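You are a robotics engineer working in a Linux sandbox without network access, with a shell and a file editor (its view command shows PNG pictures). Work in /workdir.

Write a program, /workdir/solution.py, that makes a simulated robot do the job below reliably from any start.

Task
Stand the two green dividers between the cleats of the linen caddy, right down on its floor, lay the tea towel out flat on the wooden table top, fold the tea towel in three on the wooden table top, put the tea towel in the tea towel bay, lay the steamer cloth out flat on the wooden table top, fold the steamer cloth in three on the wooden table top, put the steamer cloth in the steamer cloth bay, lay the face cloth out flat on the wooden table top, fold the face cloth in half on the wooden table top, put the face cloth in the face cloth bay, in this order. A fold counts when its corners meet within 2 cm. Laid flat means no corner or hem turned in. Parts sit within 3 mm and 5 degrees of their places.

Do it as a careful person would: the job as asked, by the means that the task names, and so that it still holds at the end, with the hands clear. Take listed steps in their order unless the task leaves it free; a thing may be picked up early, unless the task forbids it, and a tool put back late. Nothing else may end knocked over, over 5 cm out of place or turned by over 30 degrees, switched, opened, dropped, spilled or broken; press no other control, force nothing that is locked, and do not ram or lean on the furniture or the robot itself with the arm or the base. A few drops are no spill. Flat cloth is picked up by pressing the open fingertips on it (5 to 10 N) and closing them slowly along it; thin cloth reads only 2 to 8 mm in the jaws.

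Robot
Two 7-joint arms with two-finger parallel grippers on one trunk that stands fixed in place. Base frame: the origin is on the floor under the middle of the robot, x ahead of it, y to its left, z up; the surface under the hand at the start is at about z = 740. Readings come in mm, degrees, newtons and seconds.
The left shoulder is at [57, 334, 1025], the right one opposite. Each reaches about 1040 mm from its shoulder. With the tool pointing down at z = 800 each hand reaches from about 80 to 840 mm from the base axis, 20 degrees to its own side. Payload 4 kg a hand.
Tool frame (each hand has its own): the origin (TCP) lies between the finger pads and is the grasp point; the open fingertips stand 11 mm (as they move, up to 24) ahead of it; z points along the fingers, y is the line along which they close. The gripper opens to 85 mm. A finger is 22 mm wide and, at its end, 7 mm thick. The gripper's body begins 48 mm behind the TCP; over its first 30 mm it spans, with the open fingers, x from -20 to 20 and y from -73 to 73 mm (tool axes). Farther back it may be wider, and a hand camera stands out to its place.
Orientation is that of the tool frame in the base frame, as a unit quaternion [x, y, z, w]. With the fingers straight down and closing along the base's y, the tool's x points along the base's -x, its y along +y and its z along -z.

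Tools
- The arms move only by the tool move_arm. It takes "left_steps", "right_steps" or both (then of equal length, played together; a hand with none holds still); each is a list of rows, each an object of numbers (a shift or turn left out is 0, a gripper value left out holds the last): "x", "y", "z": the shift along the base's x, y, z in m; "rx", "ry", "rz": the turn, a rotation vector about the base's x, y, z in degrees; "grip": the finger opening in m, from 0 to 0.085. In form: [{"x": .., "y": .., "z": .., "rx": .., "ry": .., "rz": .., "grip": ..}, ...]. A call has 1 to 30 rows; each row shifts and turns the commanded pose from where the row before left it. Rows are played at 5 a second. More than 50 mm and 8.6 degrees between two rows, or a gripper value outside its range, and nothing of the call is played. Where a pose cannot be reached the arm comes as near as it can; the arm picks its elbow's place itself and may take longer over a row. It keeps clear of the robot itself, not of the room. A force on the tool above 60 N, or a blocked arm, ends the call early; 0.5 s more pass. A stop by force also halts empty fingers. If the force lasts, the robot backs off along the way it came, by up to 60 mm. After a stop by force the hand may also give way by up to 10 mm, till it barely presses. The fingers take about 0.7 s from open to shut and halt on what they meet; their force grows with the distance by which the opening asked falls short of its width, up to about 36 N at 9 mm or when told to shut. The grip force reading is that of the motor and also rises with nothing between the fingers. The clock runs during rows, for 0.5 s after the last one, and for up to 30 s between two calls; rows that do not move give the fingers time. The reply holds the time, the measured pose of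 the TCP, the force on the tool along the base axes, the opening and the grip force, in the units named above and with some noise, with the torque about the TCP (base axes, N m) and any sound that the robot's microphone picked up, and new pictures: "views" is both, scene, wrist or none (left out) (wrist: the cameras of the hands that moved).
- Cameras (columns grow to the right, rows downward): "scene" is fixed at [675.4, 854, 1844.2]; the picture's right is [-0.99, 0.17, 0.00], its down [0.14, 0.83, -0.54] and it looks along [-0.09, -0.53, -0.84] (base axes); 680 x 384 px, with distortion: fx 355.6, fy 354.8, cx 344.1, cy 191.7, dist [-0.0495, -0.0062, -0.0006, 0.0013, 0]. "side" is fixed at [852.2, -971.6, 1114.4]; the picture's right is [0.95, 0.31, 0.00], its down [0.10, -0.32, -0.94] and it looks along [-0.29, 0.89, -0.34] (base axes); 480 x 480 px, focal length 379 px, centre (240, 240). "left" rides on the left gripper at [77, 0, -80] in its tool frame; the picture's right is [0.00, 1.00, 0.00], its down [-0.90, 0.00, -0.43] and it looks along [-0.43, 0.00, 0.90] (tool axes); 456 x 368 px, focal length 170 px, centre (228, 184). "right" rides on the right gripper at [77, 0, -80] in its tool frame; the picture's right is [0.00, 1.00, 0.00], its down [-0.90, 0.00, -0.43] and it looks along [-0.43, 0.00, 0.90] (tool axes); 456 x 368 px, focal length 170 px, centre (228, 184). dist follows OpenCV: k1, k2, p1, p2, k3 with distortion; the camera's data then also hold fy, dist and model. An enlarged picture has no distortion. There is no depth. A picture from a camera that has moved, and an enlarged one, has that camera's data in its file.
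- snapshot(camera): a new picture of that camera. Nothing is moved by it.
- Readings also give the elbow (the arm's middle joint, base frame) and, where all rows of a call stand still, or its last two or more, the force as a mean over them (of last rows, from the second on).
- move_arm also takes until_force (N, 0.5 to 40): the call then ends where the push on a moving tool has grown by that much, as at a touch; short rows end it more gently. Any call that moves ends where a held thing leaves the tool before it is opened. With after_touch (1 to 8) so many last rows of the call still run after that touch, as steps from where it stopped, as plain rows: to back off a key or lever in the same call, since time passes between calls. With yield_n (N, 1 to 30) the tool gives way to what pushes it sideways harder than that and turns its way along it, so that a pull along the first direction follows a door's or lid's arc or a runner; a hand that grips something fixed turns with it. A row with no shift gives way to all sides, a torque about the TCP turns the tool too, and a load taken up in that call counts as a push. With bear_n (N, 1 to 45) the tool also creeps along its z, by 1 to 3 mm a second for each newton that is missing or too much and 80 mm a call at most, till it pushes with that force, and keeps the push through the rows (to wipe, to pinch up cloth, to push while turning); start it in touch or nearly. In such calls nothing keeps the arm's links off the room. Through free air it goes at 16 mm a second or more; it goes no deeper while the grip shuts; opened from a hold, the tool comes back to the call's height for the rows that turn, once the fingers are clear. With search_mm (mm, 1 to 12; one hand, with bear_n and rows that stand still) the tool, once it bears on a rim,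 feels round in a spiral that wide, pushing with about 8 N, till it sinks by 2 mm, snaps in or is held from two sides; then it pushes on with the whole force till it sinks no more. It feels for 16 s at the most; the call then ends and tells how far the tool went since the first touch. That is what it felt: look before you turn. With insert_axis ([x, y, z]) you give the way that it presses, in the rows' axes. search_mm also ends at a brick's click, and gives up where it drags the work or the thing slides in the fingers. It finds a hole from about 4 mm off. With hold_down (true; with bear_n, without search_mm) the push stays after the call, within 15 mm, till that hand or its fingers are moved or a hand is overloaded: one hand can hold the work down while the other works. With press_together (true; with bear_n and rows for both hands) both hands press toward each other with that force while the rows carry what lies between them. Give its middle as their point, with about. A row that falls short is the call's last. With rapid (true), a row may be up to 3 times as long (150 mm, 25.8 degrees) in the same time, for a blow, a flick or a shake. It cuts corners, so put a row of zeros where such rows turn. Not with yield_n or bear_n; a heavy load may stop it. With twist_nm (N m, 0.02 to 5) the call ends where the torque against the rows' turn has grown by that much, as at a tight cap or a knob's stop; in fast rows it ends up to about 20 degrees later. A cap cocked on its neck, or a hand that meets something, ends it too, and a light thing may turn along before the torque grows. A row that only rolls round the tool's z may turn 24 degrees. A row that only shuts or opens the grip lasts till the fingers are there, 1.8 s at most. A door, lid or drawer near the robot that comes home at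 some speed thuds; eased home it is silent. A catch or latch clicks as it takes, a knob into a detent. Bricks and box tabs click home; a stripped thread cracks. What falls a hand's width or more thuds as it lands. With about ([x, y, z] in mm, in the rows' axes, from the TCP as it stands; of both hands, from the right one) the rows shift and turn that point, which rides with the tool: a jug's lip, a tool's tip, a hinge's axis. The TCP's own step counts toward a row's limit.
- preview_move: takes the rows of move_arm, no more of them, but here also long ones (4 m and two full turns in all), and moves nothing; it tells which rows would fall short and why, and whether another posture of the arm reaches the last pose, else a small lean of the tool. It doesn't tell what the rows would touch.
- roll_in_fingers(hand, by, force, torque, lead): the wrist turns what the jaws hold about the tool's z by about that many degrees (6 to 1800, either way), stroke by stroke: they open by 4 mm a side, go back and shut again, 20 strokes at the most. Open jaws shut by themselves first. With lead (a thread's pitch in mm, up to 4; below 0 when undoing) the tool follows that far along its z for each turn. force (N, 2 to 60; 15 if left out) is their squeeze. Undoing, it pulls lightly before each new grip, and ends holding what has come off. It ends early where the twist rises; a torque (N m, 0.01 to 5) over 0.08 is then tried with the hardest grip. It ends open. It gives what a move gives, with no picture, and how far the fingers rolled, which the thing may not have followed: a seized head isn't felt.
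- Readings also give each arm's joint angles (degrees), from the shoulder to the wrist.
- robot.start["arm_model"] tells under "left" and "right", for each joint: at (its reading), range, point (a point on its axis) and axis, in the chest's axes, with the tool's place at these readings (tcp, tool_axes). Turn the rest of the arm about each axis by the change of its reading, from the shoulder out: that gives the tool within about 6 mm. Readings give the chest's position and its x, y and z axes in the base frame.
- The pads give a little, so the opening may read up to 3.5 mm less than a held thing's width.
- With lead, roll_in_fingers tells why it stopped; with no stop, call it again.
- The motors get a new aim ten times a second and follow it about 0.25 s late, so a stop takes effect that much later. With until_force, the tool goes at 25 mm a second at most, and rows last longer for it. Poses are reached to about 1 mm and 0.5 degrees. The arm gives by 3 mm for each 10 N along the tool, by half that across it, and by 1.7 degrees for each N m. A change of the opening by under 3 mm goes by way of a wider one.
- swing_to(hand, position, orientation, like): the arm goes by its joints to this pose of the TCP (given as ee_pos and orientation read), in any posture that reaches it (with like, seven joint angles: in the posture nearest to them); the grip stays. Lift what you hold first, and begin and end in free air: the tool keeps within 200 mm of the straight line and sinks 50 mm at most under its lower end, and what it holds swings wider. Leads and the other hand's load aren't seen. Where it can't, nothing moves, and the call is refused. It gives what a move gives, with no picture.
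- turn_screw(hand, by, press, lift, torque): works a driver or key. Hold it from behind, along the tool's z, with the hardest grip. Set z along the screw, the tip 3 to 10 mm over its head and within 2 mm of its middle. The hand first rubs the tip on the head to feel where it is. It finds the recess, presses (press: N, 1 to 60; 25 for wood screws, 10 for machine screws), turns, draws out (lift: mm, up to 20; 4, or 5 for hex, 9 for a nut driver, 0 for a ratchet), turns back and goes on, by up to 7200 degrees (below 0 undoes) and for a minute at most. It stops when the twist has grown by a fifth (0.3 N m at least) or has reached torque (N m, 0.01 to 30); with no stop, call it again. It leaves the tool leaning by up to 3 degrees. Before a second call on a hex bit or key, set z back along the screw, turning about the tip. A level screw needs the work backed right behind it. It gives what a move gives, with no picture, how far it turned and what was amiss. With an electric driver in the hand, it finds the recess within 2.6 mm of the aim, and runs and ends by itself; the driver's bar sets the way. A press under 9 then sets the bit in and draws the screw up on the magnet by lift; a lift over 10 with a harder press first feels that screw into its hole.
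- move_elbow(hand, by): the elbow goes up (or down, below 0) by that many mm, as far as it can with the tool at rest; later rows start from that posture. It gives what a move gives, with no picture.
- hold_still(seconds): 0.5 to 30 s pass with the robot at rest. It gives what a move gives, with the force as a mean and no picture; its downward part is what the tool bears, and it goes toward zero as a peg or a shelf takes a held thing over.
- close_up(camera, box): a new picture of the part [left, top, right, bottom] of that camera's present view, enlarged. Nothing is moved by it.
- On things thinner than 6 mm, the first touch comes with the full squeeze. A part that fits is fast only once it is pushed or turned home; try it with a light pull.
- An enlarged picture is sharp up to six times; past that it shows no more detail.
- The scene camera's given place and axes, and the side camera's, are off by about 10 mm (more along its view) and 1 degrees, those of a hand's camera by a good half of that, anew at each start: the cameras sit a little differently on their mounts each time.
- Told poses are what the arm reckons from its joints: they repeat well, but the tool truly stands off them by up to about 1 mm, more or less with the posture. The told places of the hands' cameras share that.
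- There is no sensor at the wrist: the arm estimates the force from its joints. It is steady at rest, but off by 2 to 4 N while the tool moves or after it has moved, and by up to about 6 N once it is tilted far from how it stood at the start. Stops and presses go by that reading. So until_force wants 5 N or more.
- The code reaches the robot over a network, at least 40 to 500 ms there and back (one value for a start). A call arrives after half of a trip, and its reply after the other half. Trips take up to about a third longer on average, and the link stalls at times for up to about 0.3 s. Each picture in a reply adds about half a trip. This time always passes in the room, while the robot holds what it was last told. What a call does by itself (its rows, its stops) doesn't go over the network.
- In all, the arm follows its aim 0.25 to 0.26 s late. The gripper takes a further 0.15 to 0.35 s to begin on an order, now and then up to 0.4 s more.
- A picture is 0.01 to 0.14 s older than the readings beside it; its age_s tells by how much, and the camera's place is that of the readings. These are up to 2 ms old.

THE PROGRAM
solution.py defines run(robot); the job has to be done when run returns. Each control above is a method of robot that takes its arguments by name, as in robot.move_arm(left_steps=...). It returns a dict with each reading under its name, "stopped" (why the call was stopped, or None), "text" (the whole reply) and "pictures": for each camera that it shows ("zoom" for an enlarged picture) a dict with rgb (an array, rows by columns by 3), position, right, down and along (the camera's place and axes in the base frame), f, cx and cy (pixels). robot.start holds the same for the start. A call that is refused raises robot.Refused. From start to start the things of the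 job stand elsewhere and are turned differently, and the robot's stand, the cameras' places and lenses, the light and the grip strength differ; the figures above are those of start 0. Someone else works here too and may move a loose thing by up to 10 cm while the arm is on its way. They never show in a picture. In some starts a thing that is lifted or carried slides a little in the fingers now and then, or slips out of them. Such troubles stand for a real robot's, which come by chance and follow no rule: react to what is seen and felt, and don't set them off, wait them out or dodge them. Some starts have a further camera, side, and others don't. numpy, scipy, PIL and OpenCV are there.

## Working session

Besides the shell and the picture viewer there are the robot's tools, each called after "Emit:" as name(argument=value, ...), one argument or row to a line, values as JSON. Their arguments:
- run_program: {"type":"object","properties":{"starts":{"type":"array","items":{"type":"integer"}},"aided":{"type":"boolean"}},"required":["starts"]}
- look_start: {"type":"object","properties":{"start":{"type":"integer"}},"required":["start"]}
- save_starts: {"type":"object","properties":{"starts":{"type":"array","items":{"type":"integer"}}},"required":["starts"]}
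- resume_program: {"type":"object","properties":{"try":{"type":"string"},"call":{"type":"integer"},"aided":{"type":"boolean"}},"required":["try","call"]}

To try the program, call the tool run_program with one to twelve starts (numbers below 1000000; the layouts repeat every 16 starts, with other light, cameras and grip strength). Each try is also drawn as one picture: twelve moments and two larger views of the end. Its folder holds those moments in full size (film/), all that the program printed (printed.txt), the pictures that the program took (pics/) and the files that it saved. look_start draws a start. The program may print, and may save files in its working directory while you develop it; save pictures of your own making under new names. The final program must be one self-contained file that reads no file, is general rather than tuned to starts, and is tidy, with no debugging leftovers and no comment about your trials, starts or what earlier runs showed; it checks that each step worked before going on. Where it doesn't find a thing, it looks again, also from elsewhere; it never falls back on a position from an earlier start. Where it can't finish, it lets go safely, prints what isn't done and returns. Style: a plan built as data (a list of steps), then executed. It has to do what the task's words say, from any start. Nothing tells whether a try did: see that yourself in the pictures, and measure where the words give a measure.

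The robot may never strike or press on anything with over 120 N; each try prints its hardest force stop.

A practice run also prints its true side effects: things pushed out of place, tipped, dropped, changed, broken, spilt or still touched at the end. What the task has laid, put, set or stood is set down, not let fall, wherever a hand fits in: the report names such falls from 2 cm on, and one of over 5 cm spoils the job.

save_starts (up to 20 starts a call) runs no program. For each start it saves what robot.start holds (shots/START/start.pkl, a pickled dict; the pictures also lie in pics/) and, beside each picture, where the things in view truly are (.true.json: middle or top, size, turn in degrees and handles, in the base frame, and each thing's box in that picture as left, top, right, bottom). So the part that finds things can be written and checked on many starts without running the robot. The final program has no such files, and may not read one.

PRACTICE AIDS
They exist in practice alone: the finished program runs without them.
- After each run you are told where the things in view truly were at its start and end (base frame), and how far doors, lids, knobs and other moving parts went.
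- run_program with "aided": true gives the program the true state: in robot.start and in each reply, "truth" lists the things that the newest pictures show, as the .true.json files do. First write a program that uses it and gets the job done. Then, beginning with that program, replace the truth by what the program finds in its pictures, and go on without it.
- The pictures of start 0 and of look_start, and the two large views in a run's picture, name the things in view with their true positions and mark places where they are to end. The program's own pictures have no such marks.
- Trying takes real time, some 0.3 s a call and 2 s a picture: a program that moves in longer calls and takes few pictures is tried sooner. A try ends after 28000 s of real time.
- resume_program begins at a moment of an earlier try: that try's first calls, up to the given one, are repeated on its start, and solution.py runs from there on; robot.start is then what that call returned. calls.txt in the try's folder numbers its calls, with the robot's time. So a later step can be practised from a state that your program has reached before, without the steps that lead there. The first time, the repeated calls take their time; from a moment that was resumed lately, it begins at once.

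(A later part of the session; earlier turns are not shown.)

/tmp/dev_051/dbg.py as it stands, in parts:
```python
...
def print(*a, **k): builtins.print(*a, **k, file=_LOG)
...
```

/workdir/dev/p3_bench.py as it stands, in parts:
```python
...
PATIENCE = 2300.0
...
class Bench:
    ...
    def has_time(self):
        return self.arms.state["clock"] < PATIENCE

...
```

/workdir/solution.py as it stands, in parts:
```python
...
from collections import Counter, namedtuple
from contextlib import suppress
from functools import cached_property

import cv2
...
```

Emit:
resume_program(
  try="051_start154",
  call=85,
  aided=true,
)

```text
start 154: the program ran to its end; ended at 152 s after 1 calls; force stops 0; side effects: none; picture: runs/054_start154/film.png
truly, at the start (base frame, mm): caddy divider middle [467.0, 26.0, 761.0], turned 18.0 degrees; caddy divider middle [410.0, -64.0, 761.0], turned -6.0 degrees; tea towel middle [318.0, 371.0, 755.0], its own corners [[253.0, 483.0, 766.0], [230.0, 434.0, 744.0], [435.0, 281.0, 741.0], [345.0, 349.0, 761.0]], 27% lying open; wooden table top top [551.0, 150.0, 740.0], turned -90.0 degrees; tea towel bay top [335.0, -260.0, 746.0], turned -90.0 degrees; steamer cloth middle [620.0, 392.0, 762.0], its own corners [[565.0, 442.0, 742.0], [615.0, 334.0, 741.0], [595.0, 339.0, 757.0], [650.0, 480.0, 741.0]], 21% lying open; steamer cloth bay top [488.0, -260.0, 746.0], turned -90.0 degrees; face cloth middle [649.0, 131.0, 758.0], its own corners [[563.0, 165.0, 743.0], [611.0, 76.0, 745.0], [784.0, 76.0, 743.0], [652.0, 231.0, 744.0]], 38% lying open; face cloth bay top [638.0, -260.0, 746.0], turned -90.0 degrees; linen caddy middle [485.0, -260.0, 762.0], turned -90.0 degrees
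truly, at the end (base frame, mm): caddy divider middle [418.0, -260.0, 767.0], turned 90.0 degrees; caddy divider middle [548.0, -261.0, 767.0], turned 90.0 degrees; tea towel middle [318.0, 371.0, 755.0], its own corners [[253.0, 483.0, 766.0], [230.0, 434.0, 744.0], [435.0, 281.0, 741.0], [345.0, 349.0, 761.0]], 27% lying open; wooden table top top [551.0, 150.0, 740.0], turned -90.0 degrees; tea towel bay top [329.0, -260.0, 746.0], turned -90.0 degrees; steamer cloth middle [620.0, 392.0, 762.0], its own corners [[565.0, 442.0, 742.0], [615.0, 334.0, 741.0], [595.0, 339.0, 757.0], [650.0, 480.0, 741.0]], 21% lying open; steamer cloth bay top [482.0, -260.0, 746.0], turned -90.0 degrees; face cloth middle [654.0, 129.0, 756.0], its own corners [[558.0, 154.0, 743.0], [610.0, 78.0, 744.0], [796.0, 81.0, 743.0], [639.0, 233.0, 743.0]], 41% lying open; face cloth bay top [632.0, -260.0, 746.0], turned -90.0 degrees; linen caddy middle [479.0, -260.0, 762.0], turned -90.0 degrees; orange t-shirt middle [355.0, -644.0, 777.0], its own corners (two of the hem, then the upper outer ends) [[285.0, -646.0, 747.0], [346.0, -647.0, 746.0], [385.0, -741.0, 746.0], [298.0, -565.0, 751.0]], the middle of its top edge [441.0, -643.0, 748.0], 19% lying open; washing basket middle [453.0, -655.0, 777.0], turned -90.0 degrees; orange t-shirt middle [557.0, -663.0, 778.0], its own corners (two of the hem, then the upper outer ends) [[541.0, -706.0, 746.0], [544.0, -640.0, 746.0], [540.0, -573.0, 746.0], [596.0, -721.0, 746.0]], the middle of its top edge [561.0, -626.0, 793.0], 18% lying open
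start t 142.1 off [ 26. 232. -80.] joints [  72.   36.   98.  115.  136.  -67. -138.] want [  8.   9.   0. 113.   2.  48. -10.] pos [ 440. -280.  970.]
same t 151.7 off [-0.  0. -0.] joints [  9.   8.   1. 113.   2.  48.  -9.] want [  8.   9.   0. 113.   2.  48.  -9.] pos [ 440. -280.  970.]
```

```bash
cd /workdir; sed -i 's/^PATIENCE = .*/PATIENCE = 6000.0/' dev/p3_bench.py; cat dev/p[0-9]_*.py > /workdir/final_solution.txt; python3 - <<'EOF'
import datetime
s=open('/workdir/final_solution.txt').read()
left=(datetime.datetime(2026,12,24,18,0,0)-datetime.datetime.utcnow()).total_seconds(); print(left)
s=s.replace('PATIENCE = 6000.0','PATIENCE, WAITING, BEGUN = 2100.0, %.1f, datetime.now()'%(left//10*10))
s=s.replace('from contextlib import suppress\n','from contextlib import suppress\nfrom datetime import datetime\n')
old='return self.arms.state["clock"] < PATIENCE'; assert old in s
s=s.replace(old,old+' and (datetime.now() - BEGUN).total_seconds() < WAITING')
open('/workdir/solution.py','w').write(s)
EOF
python3 -c "import solution; print(solution.WAITING, len(solution.PLAN))"; diff final_solution.txt solution.py
```

```text
5644.231156
5640.0 12
5a6
> from datetime import datetime
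472c473
< PATIENCE = 6000.0
---
> PATIENCE, WAITING, BEGUN = 2100.0, 5640.0, datetime.now()
528c529
<         return self.arms.state["clock"] < PATIENCE
---
>         return self.arms.state["clock"] < PATIENCE and (datetime.now() - BEGUN).total_seconds() < WAITING
<stdin>:3: DeprecationWarning: datetime.datetime.utcnow() is deprecated and scheduled for removal in a future version. Use timezone-aware objects to represent datetimes in UTC: datetime.datetime.now(datetime.UTC).
```

Emit:
run_program(
  starts=[164,165,166,167,168,169,170,171,172,173],
  aided=false,
)

```text
start 164: the program ran to its end; ended at 1144 s after 591 calls; force stops 0; side effects: none; picture: runs/055_start164/film.png
truly, at the start (base frame, mm): caddy divider middle [580.0, 105.0, 761.0], turned 67.0 degrees; caddy divider middle [509.0, -76.0, 761.0], turned 1.0 degrees; tea towel middle [465.0, 367.0, 755.0], its own corners [[434.0, 487.0, 753.0], [397.0, 436.0, 743.0], [597.0, 297.0, 741.0], [467.0, 351.0, 744.0]], 25% lying open; wooden table top top [651.0, 150.0, 740.0], turned -90.0 degrees; tea towel bay top [434.0, -260.0, 746.0], turned -90.0 degrees; steamer cloth middle [714.0, 398.0, 761.0], its own corners [[652.0, 428.0, 741.0], [705.0, 347.0, 741.0], [689.0, 361.0, 795.0], [735.0, 491.0, 741.0]], 22% lying open; steamer cloth bay top [588.0, -260.0, 746.0], turned -90.0 degrees; face cloth middle [828.0, 183.0, 759.0], its own corners [[763.0, 253.0, 743.0], [771.0, 155.0, 744.0], [916.0, 70.0, 743.0], [868.0, 277.0, 745.0]], 38% lying open; face cloth bay top [738.0, -260.0, 746.0], turned -90.0 degrees; orange t-shirt middle [455.0, -644.0, 777.0], its own corners (two of the hem, then the upper outer ends) [[385.0, -646.0, 747.0], [446.0, -647.0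, 746.0], [485.0, -741.0, 746.0], [398.0, -566.0, 751.0]], the middle of its top edge [540.0, -643.0, 748.0], 19% lying open; washing basket middle [553.0, -655.0, 777.0], turned -90.0 degrees; orange t-shirt middle [657.0, -663.0, 778.0], its own corners (two of the hem, then the upper outer ends) [[641.0, -706.0, 746.0], [644.0, -640.0, 746.0], [640.0, -573.0, 746.0], [696.0, -721.0, 746.0]], the middle of its top edge [661.0, -626.0, 793.0], 18% lying open; linen caddy middle [584.0, -260.0, 762.0], turned -90.0 degrees
truly, at the end (base frame, mm): caddy divider middle [516.0, -259.0, 767.0], turned 90.0 degrees; caddy divider middle [646.0, -259.0, 767.0], turned 90.0 degrees; tea towel middle [421.0, -267.0, 749.0], its own corners [[489.0, -135.0, 753.0], [494.0, -382.0, 748.0], [352.0, -393.0, 748.0], [368.0, -138.0, 747.0]], 36% lying open; wooden table top top [651.0, 150.0, 740.0], turned -90.0 degrees; tea towel bay top [427.0, -260.0, 746.0], turned -90.0 degrees; steamer cloth middle [583.0, -257.0, 750.0], its own corners [[630.0, -134.0, 747.0], [617.0, -390.0, 749.0], [542.0, -375.0, 764.0], [541.0, -140.0, 763.0]], 35% lying open; steamer cloth bay top [580.0, -259.0, 746.0], turned -90.0 degrees; face cloth middle [728.0, -260.0, 753.0], its own corners [[782.0, -133.0, 758.0], [779.0, -138.0, 750.0], [786.0, -383.0, 749.0], [790.0, -380.0, 757.0]], 52% lying open; face cloth bay top [730.0, -259.0, 746.0], turned -90.0 degrees; linen caddy middle [577.0, -259.0, 762.0], turned -90.0 degrees; orange t-shirt middle [657.0, -663.0, 778.0], its own corners (two of the hem, then the upper outer ends) [[641.0, -706.0, 746.0], [644.0, -640.0, 746.0], [640.0, -573.0, 746.0], [696.0, -721.0, 746.0]], the middle of its top edge [661.0, -626.0, 793.0], 18%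 lying open
lay the tea towel out flat: the fingers missed the face cloth
fold the tea towel in three: the corners of the tea towel do not meet
lay the steamer cloth out flat: the fingers missed the steamer cloth
lay the face cloth out flat: the fingers missed the face cloth

start 165: the program ran to its end; ended at 585 s after 310 calls; force stops 0; side effects: none; picture: runs/055_start165/film.png
truly, at the start (base frame, mm): caddy divider middle [547.0, 46.0, 761.0], turned -5.0 degrees; caddy divider middle [498.0, -22.0, 761.0], turned -3.0 degrees; tea towel middle [363.0, 430.0, 756.0], its own corners [[322.0, 560.0, 759.0], [284.0, 508.0, 744.0], [470.0, 331.0, 748.0], [470.0, 354.0, 741.0]], 26% lying open; wooden table top top [601.0, 200.0, 740.0], turned -90.0 degrees; tea towel bay top [384.0, -210.0, 746.0], turned -90.0 degrees; steamer cloth middle [640.0, 528.0, 758.0], its own corners [[587.0, 549.0, 741.0], [645.0, 464.0, 741.0], [691.0, 495.0, 741.0], [610.0, 642.0, 741.0]], 29% lying open; steamer cloth bay top [538.0, -210.0, 746.0], turned -90.0 degrees; face cloth middle [668.0, 241.0, 757.0], its own corners [[565.0, 260.0, 743.0], [632.0, 195.0, 751.0], [805.0, 211.0, 743.0], [634.0, 334.0, 744.0]], 39% lying open; face cloth bay top [688.0, -210.0, 746.0], turned -90.0 degrees; linen caddy middle [534.0, -210.0, 762.0], turned -90.0 degrees
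truly, at the end (base frame, mm): caddy divider middle [547.0, 46.0, 761.0], turned -5.0 degrees; caddy divider middle [573.0, -195.0, 767.0], turned 92.0 degrees; tea towel middle [363.0, 430.0, 756.0], its own corners [[322.0, 560.0, 759.0], [284.0, 508.0, 744.0], [470.0, 331.0, 748.0], [470.0, 354.0, 741.0]], 26% lying open; wooden table top top [601.0, 200.0, 740.0], turned -90.0 degrees; tea towel bay top [354.0, -201.0, 746.0], turned -88.0 degrees; steamer cloth middle [640.0, 528.0, 758.0], its own corners [[587.0, 549.0, 741.0], [645.0, 464.0, 741.0], [691.0, 495.0, 741.0], [610.0, 642.0, 741.0]], 29% lying open; steamer cloth bay top [507.0, -196.0, 746.0], turned -88.0 degrees; face cloth middle [668.0, 241.0, 757.0], its own corners [[565.0, 260.0, 743.0], [632.0, 195.0, 751.0], [805.0, 211.0, 743.0], [634.0, 334.0, 744.0]], 39% lying open; face cloth bay top [657.0, -192.0, 746.0], turned -88.0 degrees; linen caddy middle [504.0, -197.0, 762.0], turned -88.0 degrees; orange t-shirt middle [405.0, -594.0, 777.0], its own corners (two of the hem, then the upper outer ends) [[335.0, -596.0, 747.0], [396.0, -597.0, 746.0], [435.0, -691.0, 746.0], [348.0, -516.0, 751.0]], the middle of its top edge [490.0, -593.0, 748.0], 19% lying open; washing basket middle [503.0, -605.0, 777.0], turned -90.0 degrees
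stand a divider between the far cleats: the divider did not go down between the cleats
stand a divider between the far cleats: the divider did not go down between the cleats
stand a divider between the far cleats: the divider did not go down between the cleats
stand a divider between the far cleats: the divider did not go down between the cleats
stand a divider between the far cleats: the divider did not go down between the cleats
stand a divider between the far cleats: the divider did not go down between the cleats
stand a divider between the far cleats: the divider did not go down between the cleats
stand a divider between the far cleats: the divider did not go down between the cleats
not done: stand a divider between the far cleats
not done: stand a divider between the near cleats
not done: lay the tea towel out flat
not done: fold the tea towel in three
not done: put the tea towel in its bay
not done: lay the steamer cloth out flat
not done: fold the steamer cloth in three
not done: put the steamer cloth in its bay
not done: lay the face cloth out flat
not done: fold the face cloth in half
not done: put the face cloth in its bay

start 166: the program ran to its end; ended at 1539 s after 687 calls; force stops 0; side effects: none; picture: runs/055_start166/film.png
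truly, at the start (base frame, mm): caddy divider middle [638.0, 50.0, 761.0], turned 29.0 degrees; caddy divider middle [594.0, -53.0, 761.0], turned 1.0 degrees; tea towel middle [397.0, 398.0, 758.0], its own corners [[362.0, 526.0, 764.0], [331.0, 480.0, 742.0], [524.0, 283.0, 741.0], [468.0, 286.0, 745.0]], 23% lying open; wooden table top top [651.0, 150.0, 740.0], turned -90.0 degrees; tea towel bay top [434.0, -260.0, 746.0], turned -90.0 degrees; steamer cloth middle [640.0, 405.0, 754.0], its own corners [[609.0, 462.0, 743.0], [598.0, 364.0, 744.0], [661.0, 293.0, 741.0], [700.0, 517.0, 741.0]], 36% lying open; steamer cloth bay top [588.0, -260.0, 746.0], turned -90.0 degrees; face cloth middle [801.0, 165.0, 759.0], its own corners [[695.0, 177.0, 743.0], [785.0, 100.0, 748.0], [938.0, 113.0, 745.0], [796.0, 267.0, 744.0]], 38% lying open; face cloth bay top [738.0, -260.0, 746.0], turned -90.0 degrees; linen caddy middle [584.0, -260.0, 762.0], turned -90.0 degrees
truly, at the end (base frame, mm): caddy divider middle [515.0, -255.0, 767.0], turned 90.0 degrees; caddy divider middle [645.0, -255.0, 767.0], turned 90.0 degrees; tea towel middle [401.0, -253.0, 751.0], its own corners [[471.0, -127.0, 758.0], [466.0, -375.0, 749.0], [357.0, -369.0, 778.0], [345.0, -128.0, 747.0]], 34% lying open; wooden table top top [651.0, 150.0, 740.0], turned -90.0 degrees; tea towel bay top [426.0, -256.0, 746.0], turned -90.0 degrees; steamer cloth middle [579.0, -258.0, 751.0], its own corners [[620.0, -381.0, 749.0], [611.0, -141.0, 750.0], [532.0, -135.0, 753.0], [545.0, -380.0, 757.0]], 31% lying open; steamer cloth bay top [580.0, -256.0, 746.0], turned -90.0 degrees; face cloth middle [726.0, -256.0, 753.0], its own corners [[769.0, -385.0, 761.0], [791.0, -140.0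, 755.0], [789.0, -132.0, 749.0], [776.0, -379.0, 749.0]], 52% lying open; face cloth bay top [730.0, -255.0, 746.0], turned -90.0 degrees; linen caddy middle [576.0, -256.0, 762.0], turned -90.0 degrees; orange t-shirt middle [657.0, -663.0, 778.0], its own corners (two of the hem, then the upper outer ends) [[641.0, -706.0, 746.0], [644.0, -640.0, 746.0], [640.0, -573.0, 746.0], [696.0, -721.0, 746.0]], the middle of its top edge [661.0, -626.0, 793.0], 18% lying open
lay the tea towel out flat: the fingers missed the tea towel
lay the tea towel out flat: the fingers missed the tea towel
lay the tea towel out flat: the fingers missed the tea towel
lay the tea towel out flat: the fingers missed the tea towel
put the tea towel in its bay: the tea towel does not lie folded in its bay
lay the tea towel out flat: the fingers missed the tea towel
lay the tea towel out flat: the fingers missed the tea towel
lay the steamer cloth out flat: the fingers missed the steamer cloth

start 167: the program ran to its end; ended at 1014 s after 554 calls; force stops 0; side effects: none; picture: runs/055_start167/film.png
truly, at the start (base frame, mm): caddy divider middle [504.0, 109.0, 761.0], turned -173.0 degrees; caddy divider middle [558.0, -17.0, 761.0], turned -5.0 degrees; tea towel middle [406.0, 363.0, 757.0], its own corners [[392.0, 504.0, 767.0], [369.0, 453.0, 741.0], [503.0, 223.0, 741.0], [414.0, 363.0, 771.0]], 26% lying open; wooden table top top [651.0, 150.0, 740.0], turned -90.0 degrees; tea towel bay top [435.0, -260.0, 746.0], turned -90.0 degrees; steamer cloth middle [706.0, 446.0, 756.0], its own corners [[651.0, 489.0, 741.0], [715.0, 391.0, 741.0], [674.0, 430.0, 771.0], [670.0, 555.0, 741.0]], 26% lying open; steamer cloth bay top [588.0, -260.0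, 746.0], turned -90.0 degrees; face cloth middle [773.0, 216.0, 759.0], its own corners [[691.0, 268.0, 743.0], [725.0, 174.0, 743.0], [896.0, 134.0, 743.0], [789.0, 314.0, 744.0]], 38% lying open; face cloth bay top [738.0, -260.0, 746.0], turned -90.0 degrees; linen caddy middle [585.0, -260.0, 762.0], turned -90.0 degrees
truly, at the end (base frame, mm): caddy divider middle [518.0, -260.0, 767.0], turned -90.0 degrees; caddy divider middle [648.0, -259.0, 767.0], turned 90.0 degrees; tea towel middle [441.0, -255.0, 750.0], its own corners [[389.0, -389.0, 747.0], [372.0, -134.0, 747.0], [489.0, -125.0, 761.0], [502.0, -371.0, 766.0]], 33% lying open; wooden table top top [651.0, 150.0, 740.0], turned -90.0 degrees; tea towel bay top [429.0, -260.0, 746.0], turned -90.0 degrees; steamer cloth middle [588.0, -257.0, 749.0], its own corners [[545.0, -385.0, 754.0], [552.0, -149.0, 748.0], [619.0, -127.0, 747.0], [618.0, -379.0, 747.0]], 35% lying open; steamer cloth bay top [583.0, -260.0, 746.0], turned -90.0 degrees; face cloth middle [730.0, -258.0, 752.0], its own corners [[782.0, -385.0, 754.0], [778.0, -385.0, 749.0], [793.0, -136.0, 749.0], [796.0, -140.0, 759.0]], 52% lying open; face cloth bay top [733.0, -259.0, 746.0], turned -90.0 degrees; linen caddy middle [579.0, -260.0, 762.0], turned -90.0 degrees; orange t-shirt middle [657.0, -663.0, 778.0], its own corners (two of the hem, then the upper outer ends) [[641.0, -706.0, 746.0], [644.0, -640.0, 746.0], [640.0, -573.0, 746.0], [696.0, -721.0, 746.0]], the middle of its top edge [661.0, -626.0, 793.0], 18% lying open
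lay the tea towel out flat: the fingers missed the face cloth
lay the steamer cloth out flat: the fingers missed the steamer cloth
lay the steamer cloth out flat: the fingers missed the steamer cloth

start 168: the program ran to its end; ended at 1183 s after 608 calls; force stops 0; side effects: none; picture: runs/055_start168/film.png
truly, at the start (base frame, mm): caddy divider middle [606.0, 53.0, 761.0], turned 1.0 degrees; caddy divider middle [589.0, -37.0, 761.0], turned -17.0 degrees; tea towel middle [464.0, 367.0, 755.0], its own corners [[433.0, 487.0, 753.0], [397.0, 436.0, 743.0], [597.0, 297.0, 741.0], [467.0, 351.0, 744.0]], 25% lying open; wooden table top top [651.0, 150.0, 740.0], turned -90.0 degrees; tea towel bay top [435.0, -260.0, 746.0], turned -90.0 degrees; steamer cloth middle [713.0, 391.0, 757.0], its own corners [[665.0, 446.0, 742.0], [687.0, 337.0, 741.0], [752.0, 311.0, 741.0], [760.0, 499.0, 741.0]], 31% lying open; steamer cloth bay top [588.0, -260.0, 746.0], turned -90.0 degrees; face cloth middle [757.0, 186.0, 759.0], its own corners [[681.0, 234.0, 745.0], [717.0, 137.0, 743.0], [886.0, 116.0, 743.0], [768.0, 284.0, 744.0]], 36% lying open; face cloth bay top [738.0, -260.0, 746.0], turned -90.0 degrees; linen caddy middle [585.0, -260.0, 762.0], turned -90.0 degrees
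truly, at the end (base frame, mm): caddy divider middle [516.0, -257.0, 767.0], turned 91.0 degrees; caddy divider middle [646.0, -257.0, 767.0], turned 91.0 degrees; tea towel middle [431.0, -251.0, 750.0], its own corners [[490.0, -375.0, 757.0], [492.0, -130.0, 762.0], [370.0, -123.0, 747.0], [371.0, -379.0, 747.0]], 34% lying open; wooden table top top [651.0, 150.0, 740.0], turned -90.0 degrees; tea towel bay top [427.0, -258.0, 746.0], turned -89.0 degrees; steamer cloth middle [584.0, -252.0, 751.0], its own corners [[550.0, -383.0, 751.0], [611.0, -369.0, 746.0], [593.0, -118.0, 749.0], [542.0, -137.0, 761.0]], 34% lying open; steamer cloth bay top [580.0, -257.0, 746.0], turned -89.0 degrees; face cloth middle [730.0, -256.0, 753.0], its own corners [[783.0, -383.0, 749.0], [789.0, -376.0, 754.0], [787.0, -130.0, 757.0], [787.0, -136.0, 749.0]], 52% lying open; face cloth bay top [730.0, -256.0, 746.0], turned -89.0 degrees; linen caddy middle [577.0, -257.0, 762.0], turned -89.0 degrees; orange t-shirt middle [657.0, -663.0, 778.0], its own corners (two of the hem, then the upper outer ends) [[641.0, -706.0, 746.0], [644.0, -640.0, 746.0], [640.0, -573.0, 746.0], [696.0, -721.0, 746.0]], the middle of its top edge [661.0, -626.0, 793.0], 18% lying open
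lay the tea towel out flat: the fingers missed the tea towel
lay the steamer cloth out flat: the fingers missed the steamer cloth
lay the steamer cloth out flat: the fingers missed the steamer cloth
lay the face cloth out flat: the fingers missed the face cloth
lay the face cloth out flat: the cloth could not be carried: it slipped or was out of reach
lay the face cloth out flat: the fingers missed the face cloth
lay the face cloth out flat: the fingers missed the face cloth
lay the face cloth out flat: the fingers missed the face cloth

start 169: the program ran to its end; ended at 822 s after 412 calls; force stops 0; side effects: none; picture: runs/055_start169/film.png
truly, at the start (base frame, mm): caddy divider middle [559.0, 160.0, 761.0], turned -16.0 degrees; caddy divider middle [578.0, 41.0, 761.0], turned 4.0 degrees; tea towel middle [430.0, 497.0, 758.0], its own corners [[405.0, 617.0, 760.0], [377.0, 571.0, 742.0], [530.0, 399.0, 745.0], [433.0, 499.0, 793.0]], 25% lying open; wooden table top top [651.0, 250.0, 740.0], turned -90.0 degrees; tea towel bay top [434.0, -160.0, 746.0], turned -90.0 degrees; steamer cloth middle [719.0, 465.0, 755.0], its own corners [[681.0, 523.0, 742.0], [717.0, 411.0, 741.0], [740.0, 363.0, 741.0], [762.0, 576.0, 741.0]], 32% lying open; steamer cloth bay top [588.0, -160.0, 746.0], turned -90.0 degrees; face cloth middle [773.0, 246.0, 759.0], its own corners [[694.0, 297.0, 743.0], [725.0, 207.0, 743.0], [896.0, 167.0, 743.0], [783.0, 345.0, 744.0]], 38% lying open; face cloth bay top [738.0, -160.0, 746.0], turned -90.0 degrees; linen caddy middle [584.0, -160.0, 762.0], turned -90.0 degrees
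truly, at the end (base frame, mm): caddy divider middle [519.0, -159.0, 767.0], turned 90.0 degrees; caddy divider middle [649.0, -159.0, 767.0], turned 90.0 degrees; tea towel middle [429.0, -160.0, 750.0], its own corners [[362.0, -29.0, 752.0], [359.0, -283.0, 752.0], [495.0, -287.0, 754.0], [495.0, -42.0, 756.0]], 36% lying open; wooden table top top [651.0, 250.0, 740.0], turned -90.0 degrees; tea towel bay top [430.0, -160.0, 746.0], turned -90.0 degrees; steamer cloth middle [580.0, -160.0, 749.0], its own corners [[624.0, -289.0, 747.0], [549.0, -287.0, 748.0], [536.0, -37.0, 747.0], [614.0, -50.0, 747.0]], 34% lying open; steamer cloth bay top [584.0, -160.0, 746.0], turned -90.0 degrees; face cloth middle [732.0, -159.0, 752.0], its own corners [[780.0, -33.0, 757.0], [786.0, -37.0, 750.0], [788.0, -284.0, 749.0], [792.0, -280.0, 757.0]], 51% lying open; face cloth bay top [734.0, -160.0, 746.0], turned -90.0 degrees; linen caddy middle [580.0, -160.0, 762.0], turned -90.0 degrees; orange t-shirt middle [657.0, -563.0, 778.0], its own corners (two of the hem, then the upper outer ends) [[641.0, -606.0, 746.0], [644.0, -540.0, 746.0], [640.0, -473.0, 746.0], [696.0, -621.0, 746.0]], the middle of its top edge [661.0, -526.0, 793.0], 18% lying open
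truly, parts that move: hob four zone key slides from 0 (shut) to 2 (open) mm: -0 at the start, -0 to -0 on the way, -0 at the end
lay the face cloth out flat: the fingers missed the face cloth

start 170: the program ran to its end; ended at 2027 s after 1089 calls; force stops 0; side effects: none; picture: runs/055_start170/film.png
truly, at the start (base frame, mm): caddy divider middle [467.0, 26.0, 761.0], turned 18.0 degrees; caddy divider middle [410.0, -64.0, 761.0], turned -6.0 degrees; tea towel middle [318.0, 371.0, 755.0], its own corners [[253.0, 483.0, 766.0], [230.0, 434.0, 744.0], [435.0, 281.0, 741.0], [345.0, 349.0, 761.0]], 27% lying open; wooden table top top [551.0, 150.0, 740.0], turned -90.0 degrees; tea towel bay top [334.0, -260.0, 746.0], turned -90.0 degrees; steamer cloth middle [620.0, 392.0, 762.0], its own corners [[565.0, 442.0, 742.0], [616.0, 334.0, 741.0], [595.0, 338.0, 757.0], [650.0, 480.0, 741.0]], 21% lying open; steamer cloth bay top [488.0, -260.0, 746.0], turned -90.0 degrees; face cloth middle [649.0, 131.0, 758.0], its own corners [[563.0, 165.0, 743.0], [611.0, 76.0, 745.0], [784.0, 76.0, 743.0], [652.0, 231.0, 744.0]], 38% lying open; face cloth bay top [638.0, -260.0, 746.0], turned -90.0 degrees; linen caddy middle [484.0, -260.0, 762.0], turned -90.0 degrees
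truly, at the end (base frame, mm): caddy divider middle [415.0, -260.0, 767.0], turned 90.0 degrees; caddy divider middle [546.0, -260.0, 767.0], turned 90.0 degrees; tea towel middle [325.0, -264.0, 750.0], its own corners [[270.0, -395.0, 750.0], [262.0, -140.0, 747.0], [371.0, -130.0, 755.0], [397.0, -374.0, 747.0]], 34% lying open; wooden table top top [551.0, 150.0, 740.0], turned -90.0 degrees; tea towel bay top [327.0, -260.0, 746.0], turned -90.0 degrees; steamer cloth middle [496.0, -252.0, 750.0], its own corners [[448.0, -379.0, 752.0], [450.0, -152.0, 757.0], [538.0, -131.0, 759.0], [535.0, -374.0, 747.0]], 35% lying open; steamer cloth bay top [481.0, -259.0, 746.0], turned -90.0 degrees; face cloth middle [441.0, 620.0, 752.0], its own corners [[296.0, 577.0, 743.0], [359.0, 656.0, 743.0], [591.0, 695.0, 750.0], [389.0, 663.0, 749.0]], 45% lying open; face cloth bay top [631.0, -259.0, 746.0], turned -90.0 degrees; linen caddy middle [477.0, -259.0, 762.0], turned -90.0 degrees; orange t-shirt middle [355.0, -644.0, 777.0], its own corners (two of the hem, then the upper outer ends) [[285.0, -646.0, 747.0], [346.0, -647.0, 746.0], [385.0, -741.0, 746.0], [298.0, -566.0, 751.0]], the middle of its top edge [440.0, -643.0, 748.0], 19% lying open; washing basket middle [453.0, -655.0, 777.0], turned -90.0 degrees; orange t-shirt middle [557.0, -663.0, 778.0], its own corners (two of the hem, then the upper outer ends) [[541.0, -706.0, 746.0], [544.0, -640.0, 746.0], [540.0, -573.0, 746.0], [596.0, -721.0, 746.0]], the middle of its top edge [561.0, -626.0, 793.0], 18% lying open
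truly, parts that move: hob four zone key slides from 0 (shut) to 2 (open) mm: -0 at the start, -0 to -0 on the way, -0 at the end; hob three zone key slides from 0 (shut) to 2 (open) mm: -0 at the start, -0 to -0 on the way, -0 at the end; hob two zone key slides from 0 (shut) to 2 (open) mm: -0 at the start, -0 to -0 on the way, -0 at the end
stand a divider between the near cleats: the divider did not go down between the cleats
lay the tea towel out flat: the fingers missed the tea towel
lay the tea towel out flat: the fingers missed the tea towel
lay the tea towel out flat: the fingers missed the tea towel
put the tea towel in its bay: the tea towel does not lie folded in its bay
lay the tea towel out flat: the fingers missed the tea towel
put the steamer cloth in its bay: the steamer cloth does not lie folded in its bay
lay the steamer cloth out flat: the fingers missed the steamer cloth
lay the steamer cloth out flat: the fingers missed the steamer cloth
put the steamer cloth in its bay: the steamer cloth does not lie folded in its bay
lay the steamer cloth out flat: the fingers missed the steamer cloth
not done: lay the face cloth out flat
not done: fold the face cloth in half
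not done: put the face cloth in its bay

start 171: the program ran to its end; ended at 1510 s after 849 calls; force stops 0; side effects: none; picture: runs/055_start171/film.png
truly, at the start (base frame, mm): caddy divider middle [557.0, 190.0, 761.0], turned 170.0 degrees; caddy divider middle [445.0, 60.0, 761.0], turned -4.0 degrees; tea towel middle [313.0, 431.0, 757.0], its own corners [[309.0, 552.0, 759.0], [256.0, 518.0, 743.0], [401.0, 314.0, 741.0], [330.0, 435.0, 781.0]], 24% lying open; wooden table top top [551.0, 250.0, 740.0], turned -90.0 degrees; tea towel bay top [334.0, -160.0, 746.0], turned -90.0 degrees; steamer cloth middle [615.0, 507.0, 759.0], its own corners [[549.0, 548.0, 741.0], [629.0, 462.0, 741.0], [576.0, 481.0, 763.0], [584.0, 613.0, 741.0]], 25% lying open; steamer cloth bay top [488.0, -160.0, 746.0], turned -90.0 degrees; face cloth middle [657.0, 286.0, 759.0], its own corners [[581.0, 334.0, 745.0], [617.0, 237.0, 743.0], [786.0, 216.0, 743.0], [669.0, 384.0, 744.0]], 36% lying open; face cloth bay top [638.0, -160.0, 746.0], turned -90.0 degrees; linen caddy middle [484.0, -160.0, 762.0], turned -90.0 degrees
truly, at the end (base frame, mm): caddy divider middle [416.0, -159.0, 767.0], turned -90.0 degrees; caddy divider middle [546.0, -159.0, 767.0], turned 90.0 degrees; tea towel middle [311.0, -153.0, 751.0], its own corners [[245.0, -27.0, 747.0], [249.0, -276.0, 752.0], [381.0, -274.0, 761.0], [370.0, -31.0, 766.0]], 34% lying open; wooden table top top [551.0, 250.0, 740.0], turned -90.0 degrees; tea towel bay top [327.0, -159.0, 746.0], turned -90.0 degrees; steamer cloth middle [500.0, -156.0, 751.0], its own corners [[539.0, -37.0, 753.0], [536.0, -279.0, 763.0], [463.0, -277.0, 747.0], [487.0, -39.0, 747.0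]], 33% lying open; steamer cloth bay top [480.0, -159.0, 746.0], turned -90.0 degrees; face cloth middle [623.0, -160.0, 753.0], its own corners [[678.0, -285.0, 754.0], [676.0, -284.0, 749.0], [679.0, -35.0, 749.0], [681.0, -36.0, 755.0]], 51% lying open; face cloth bay top [630.0, -159.0, 746.0], turned -90.0 degrees; linen caddy middle [477.0, -159.0, 762.0], turned -90.0 degrees; orange t-shirt middle [557.0, -563.0, 778.0], its own corners (two of the hem, then the upper outer ends) [[541.0, -606.0, 746.0], [544.0, -540.0, 746.0], [540.0, -473.0, 746.0], [596.0, -621.0, 746.0]], the middle of its top edge [561.0, -526.0, 793.0], 18% lying open
lay the tea towel out flat: the fingers missed the tea towel
lay the steamer cloth out flat: the fingers missed the steamer cloth
put the steamer cloth in its bay: the steamer cloth does not lie folded in its bay
lay the steamer cloth out flat: the steamer cloth has been moved
put the steamer cloth in its bay: the steamer cloth does not lie folded in its bay
lay the steamer cloth out flat: the steamer cloth has been moved
lay the steamer cloth out flat: the fingers missed the steamer cloth
lay the steamer cloth out flat: the fingers missed the steamer cloth
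lay the face cloth out flat: the fingers missed the face cloth
lay the face cloth out flat: the fingers missed the face cloth
lay the face cloth out flat: the cloth could not be carried: it slipped or was out of reach
lay the face cloth out flat: the fingers missed the face cloth

start 172: the program ran to its end; ended at 2115 s after 968 calls; force stops 0; side effects: none; picture: runs/055_start172/film.png
truly, at the start (base frame, mm): caddy divider middle [500.0, 235.0, 761.0], turned -41.0 degrees; caddy divider middle [514.0, 47.0, 761.0], turned 6.0 degrees; tea towel middle [434.0, 511.0, 754.0], its own corners [[380.0, 633.0, 752.0], [349.0, 571.0, 744.0], [565.0, 404.0, 746.0], [565.0, 483.0, 741.0]], 29% lying open; wooden table top top [651.0, 250.0, 740.0], turned -90.0 degrees; tea towel bay top [434.0, -160.0, 746.0], turned -90.0 degrees; steamer cloth middle [704.0, 533.0, 754.0], its own corners [[633.0, 580.0, 741.0], [685.0, 458.0, 742.0], [772.0, 465.0, 741.0], [691.0, 650.0, 741.0]], 36% lying open; steamer cloth bay top [588.0, -160.0, 746.0], turned -90.0 degrees; face cloth middle [792.0, 263.0, 758.0], its own corners [[708.0, 308.0, 743.0], [746.0, 214.0, 743.0], [930.0, 203.0, 743.0], [810.0, 356.0, 743.0]], 37% lying open; face cloth bay top [738.0, -160.0, 746.0], turned -90.0 degrees; linen caddy middle [584.0, -160.0, 762.0], turned -90.0 degrees
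truly, at the end (base frame, mm): caddy divider middle [516.0, -159.0, 767.0], turned -90.0 degrees; caddy divider middle [646.0, -158.0, 767.0], turned 90.0 degrees; tea towel middle [411.0, -158.0, 751.0], its own corners [[474.0, -35.0, 764.0], [464.0, -276.0, 772.0], [346.0, -267.0, 760.0], [362.0, -25.0, 751.0]], 32% lying open; wooden table top top [651.0, 250.0, 740.0], turned -90.0 degrees; tea towel bay top [427.0, -158.0, 746.0], turned -90.0 degrees; steamer cloth middle [552.0, 195.0, 744.0], its own corners [[612.0, 320.0, 742.0], [614.0, 83.0, 751.0], [445.0, 97.0, 767.0], [436.0, 321.0, 741.0]], 79% lying open; steamer cloth bay top [581.0, -159.0, 746.0], turned -90.0 degrees; face cloth middle [634.0, 727.0, 756.0], its own corners [[696.0, 718.0, 745.0], [700.0, 728.0, 743.0], [567.0, 862.0, 741.0], [549.0, 650.0, 743.0]], 43% lying open; face cloth bay top [731.0, -159.0, 746.0], turned -90.0 degrees; linen caddy middle [577.0, -159.0, 762.0], turned -90.0 degrees
truly, parts that move: hob four zone key slides from 0 (shut) to 2 (open) mm: -0 at the start, -0 to -0 on the way, -0 at the end
lay the tea towel out flat: the fingers missed the tea towel
lay the tea towel out flat: the fingers missed the tea towel
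lay the tea towel out flat: the fingers missed the tea towel
put the tea towel in its bay: the tea towel does not lie folded in its bay
lay the tea towel out flat: the fingers missed the tea towel
lay the steamer cloth out flat: the fingers missed the steamer cloth
lay the steamer cloth out flat: the fingers missed the steamer cloth
put the steamer cloth in its bay: the steamer cloth does not lie folded in its bay
put the steamer cloth in its bay: the steamer cloth does not lie folded in its bay
lay the steamer cloth out flat: the fingers missed the steamer cloth
fold the steamer cloth in three: the corners of the steamer cloth do not meet
put the steamer cloth in its bay: the steamer cloth does not lie folded in its bay
lay the steamer cloth out flat: the steamer cloth would not lie flat
not done: lay the steamer cloth out flat
not done: fold the steamer cloth in three
not done: put the steamer cloth in its bay
not done: lay the face cloth out flat
not done: fold the face cloth in half
not done: put the face cloth in its bay

start 173: the program ran to its end; ended at 922 s after 426 calls; force stops 0; side effects: none; picture: runs/055_start173/film.png
truly, at the start (base frame, mm): caddy divider middle [454.0, 80.0, 761.0], turned 8.0 degrees; caddy divider middle [485.0, -13.0, 761.0], turned -6.0 degrees; tea towel middle [366.0, 446.0, 756.0], its own corners [[348.0, 567.0, 756.0], [299.0, 521.0, 741.0], [483.0, 382.0, 742.0], [366.0, 420.0, 769.0]], 23% lying open; wooden table top top [601.0, 200.0, 740.0], turned -90.0 degrees; tea towel bay top [384.0, -210.0, 746.0], turned -90.0 degrees; steamer cloth middle [637.0, 481.0, 758.0], its own corners [[610.0, 534.0, 741.0], [598.0, 427.0, 741.0], [681.0, 400.0, 741.0], [688.0, 586.0, 741.0]],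 30% lying open; steamer cloth bay top [538.0, -210.0, 746.0], turned -90.0 degrees; face cloth middle [680.0, 220.0, 759.0], its own corners [[611.0, 290.0, 743.0], [625.0, 191.0, 743.0], [776.0, 112.0, 743.0], [718.0, 311.0, 744.0]], 37% lying open; face cloth bay top [688.0, -210.0, 746.0], turned -90.0 degrees; linen caddy middle [534.0, -210.0, 762.0], turned -90.0 degrees
truly, at the end (base frame, mm): caddy divider middle [466.0, -208.0, 767.0], turned 90.0 degrees; caddy divider middle [596.0, -208.0, 767.0], turned 90.0 degrees; tea towel middle [367.0, -211.0, 751.0], its own corners [[425.0, -80.0, 757.0], [435.0, -326.0, 758.0], [319.0, -353.0, 747.0], [296.0, -97.0, 753.0]], 34% lying open; wooden table top top [601.0, 200.0, 740.0], turned -90.0 degrees; tea towel bay top [378.0, -208.0, 746.0], turned -90.0 degrees; steamer cloth middle [535.0, -208.0, 749.0], its own corners [[573.0, -78.0, 750.0], [495.0, -87.0, 755.0], [502.0, -331.0, 748.0], [588.0, -329.0, 748.0]], 37% lying open; steamer cloth bay top [531.0, -208.0, 746.0], turned -90.0 degrees; face cloth middle [671.0, -207.0, 753.0], its own corners [[727.0, -332.0, 749.0], [725.0, -82.0, 749.0], [726.0, -82.0, 755.0], [730.0, -328.0, 754.0]], 52% lying open; face cloth bay top [681.0, -209.0, 746.0], turned -90.0 degrees; linen caddy middle [528.0, -208.0, 762.0], turned -90.0 degrees; orange t-shirt middle [607.0, -613.0, 778.0], its own corners (two of the hem, then the upper outer ends) [[591.0, -656.0, 746.0], [594.0, -590.0, 746.0], [590.0, -523.0, 746.0], [646.0, -671.0, 746.0]], the middle of its top edge [611.0, -576.0, 793.0], 18% lying open
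truly, parts that move: hob three zone key slides from 0 (shut) to 2 (open) mm: -0 at the start, -0 to -0 on the way, -0 at the end
lay the tea towel out flat: the fingers missed the tea towel
```

```bash
cd /workdir; cp solution.py /tmp/sol_055.py; cp final_solution.txt solution.py; python3 -m py_compile solution.py; grep -n "PATIENCE" solution.py
```

```text
472:PATIENCE = 6000.0
528:        return self.arms.state["clock"] < PATIENCE
```

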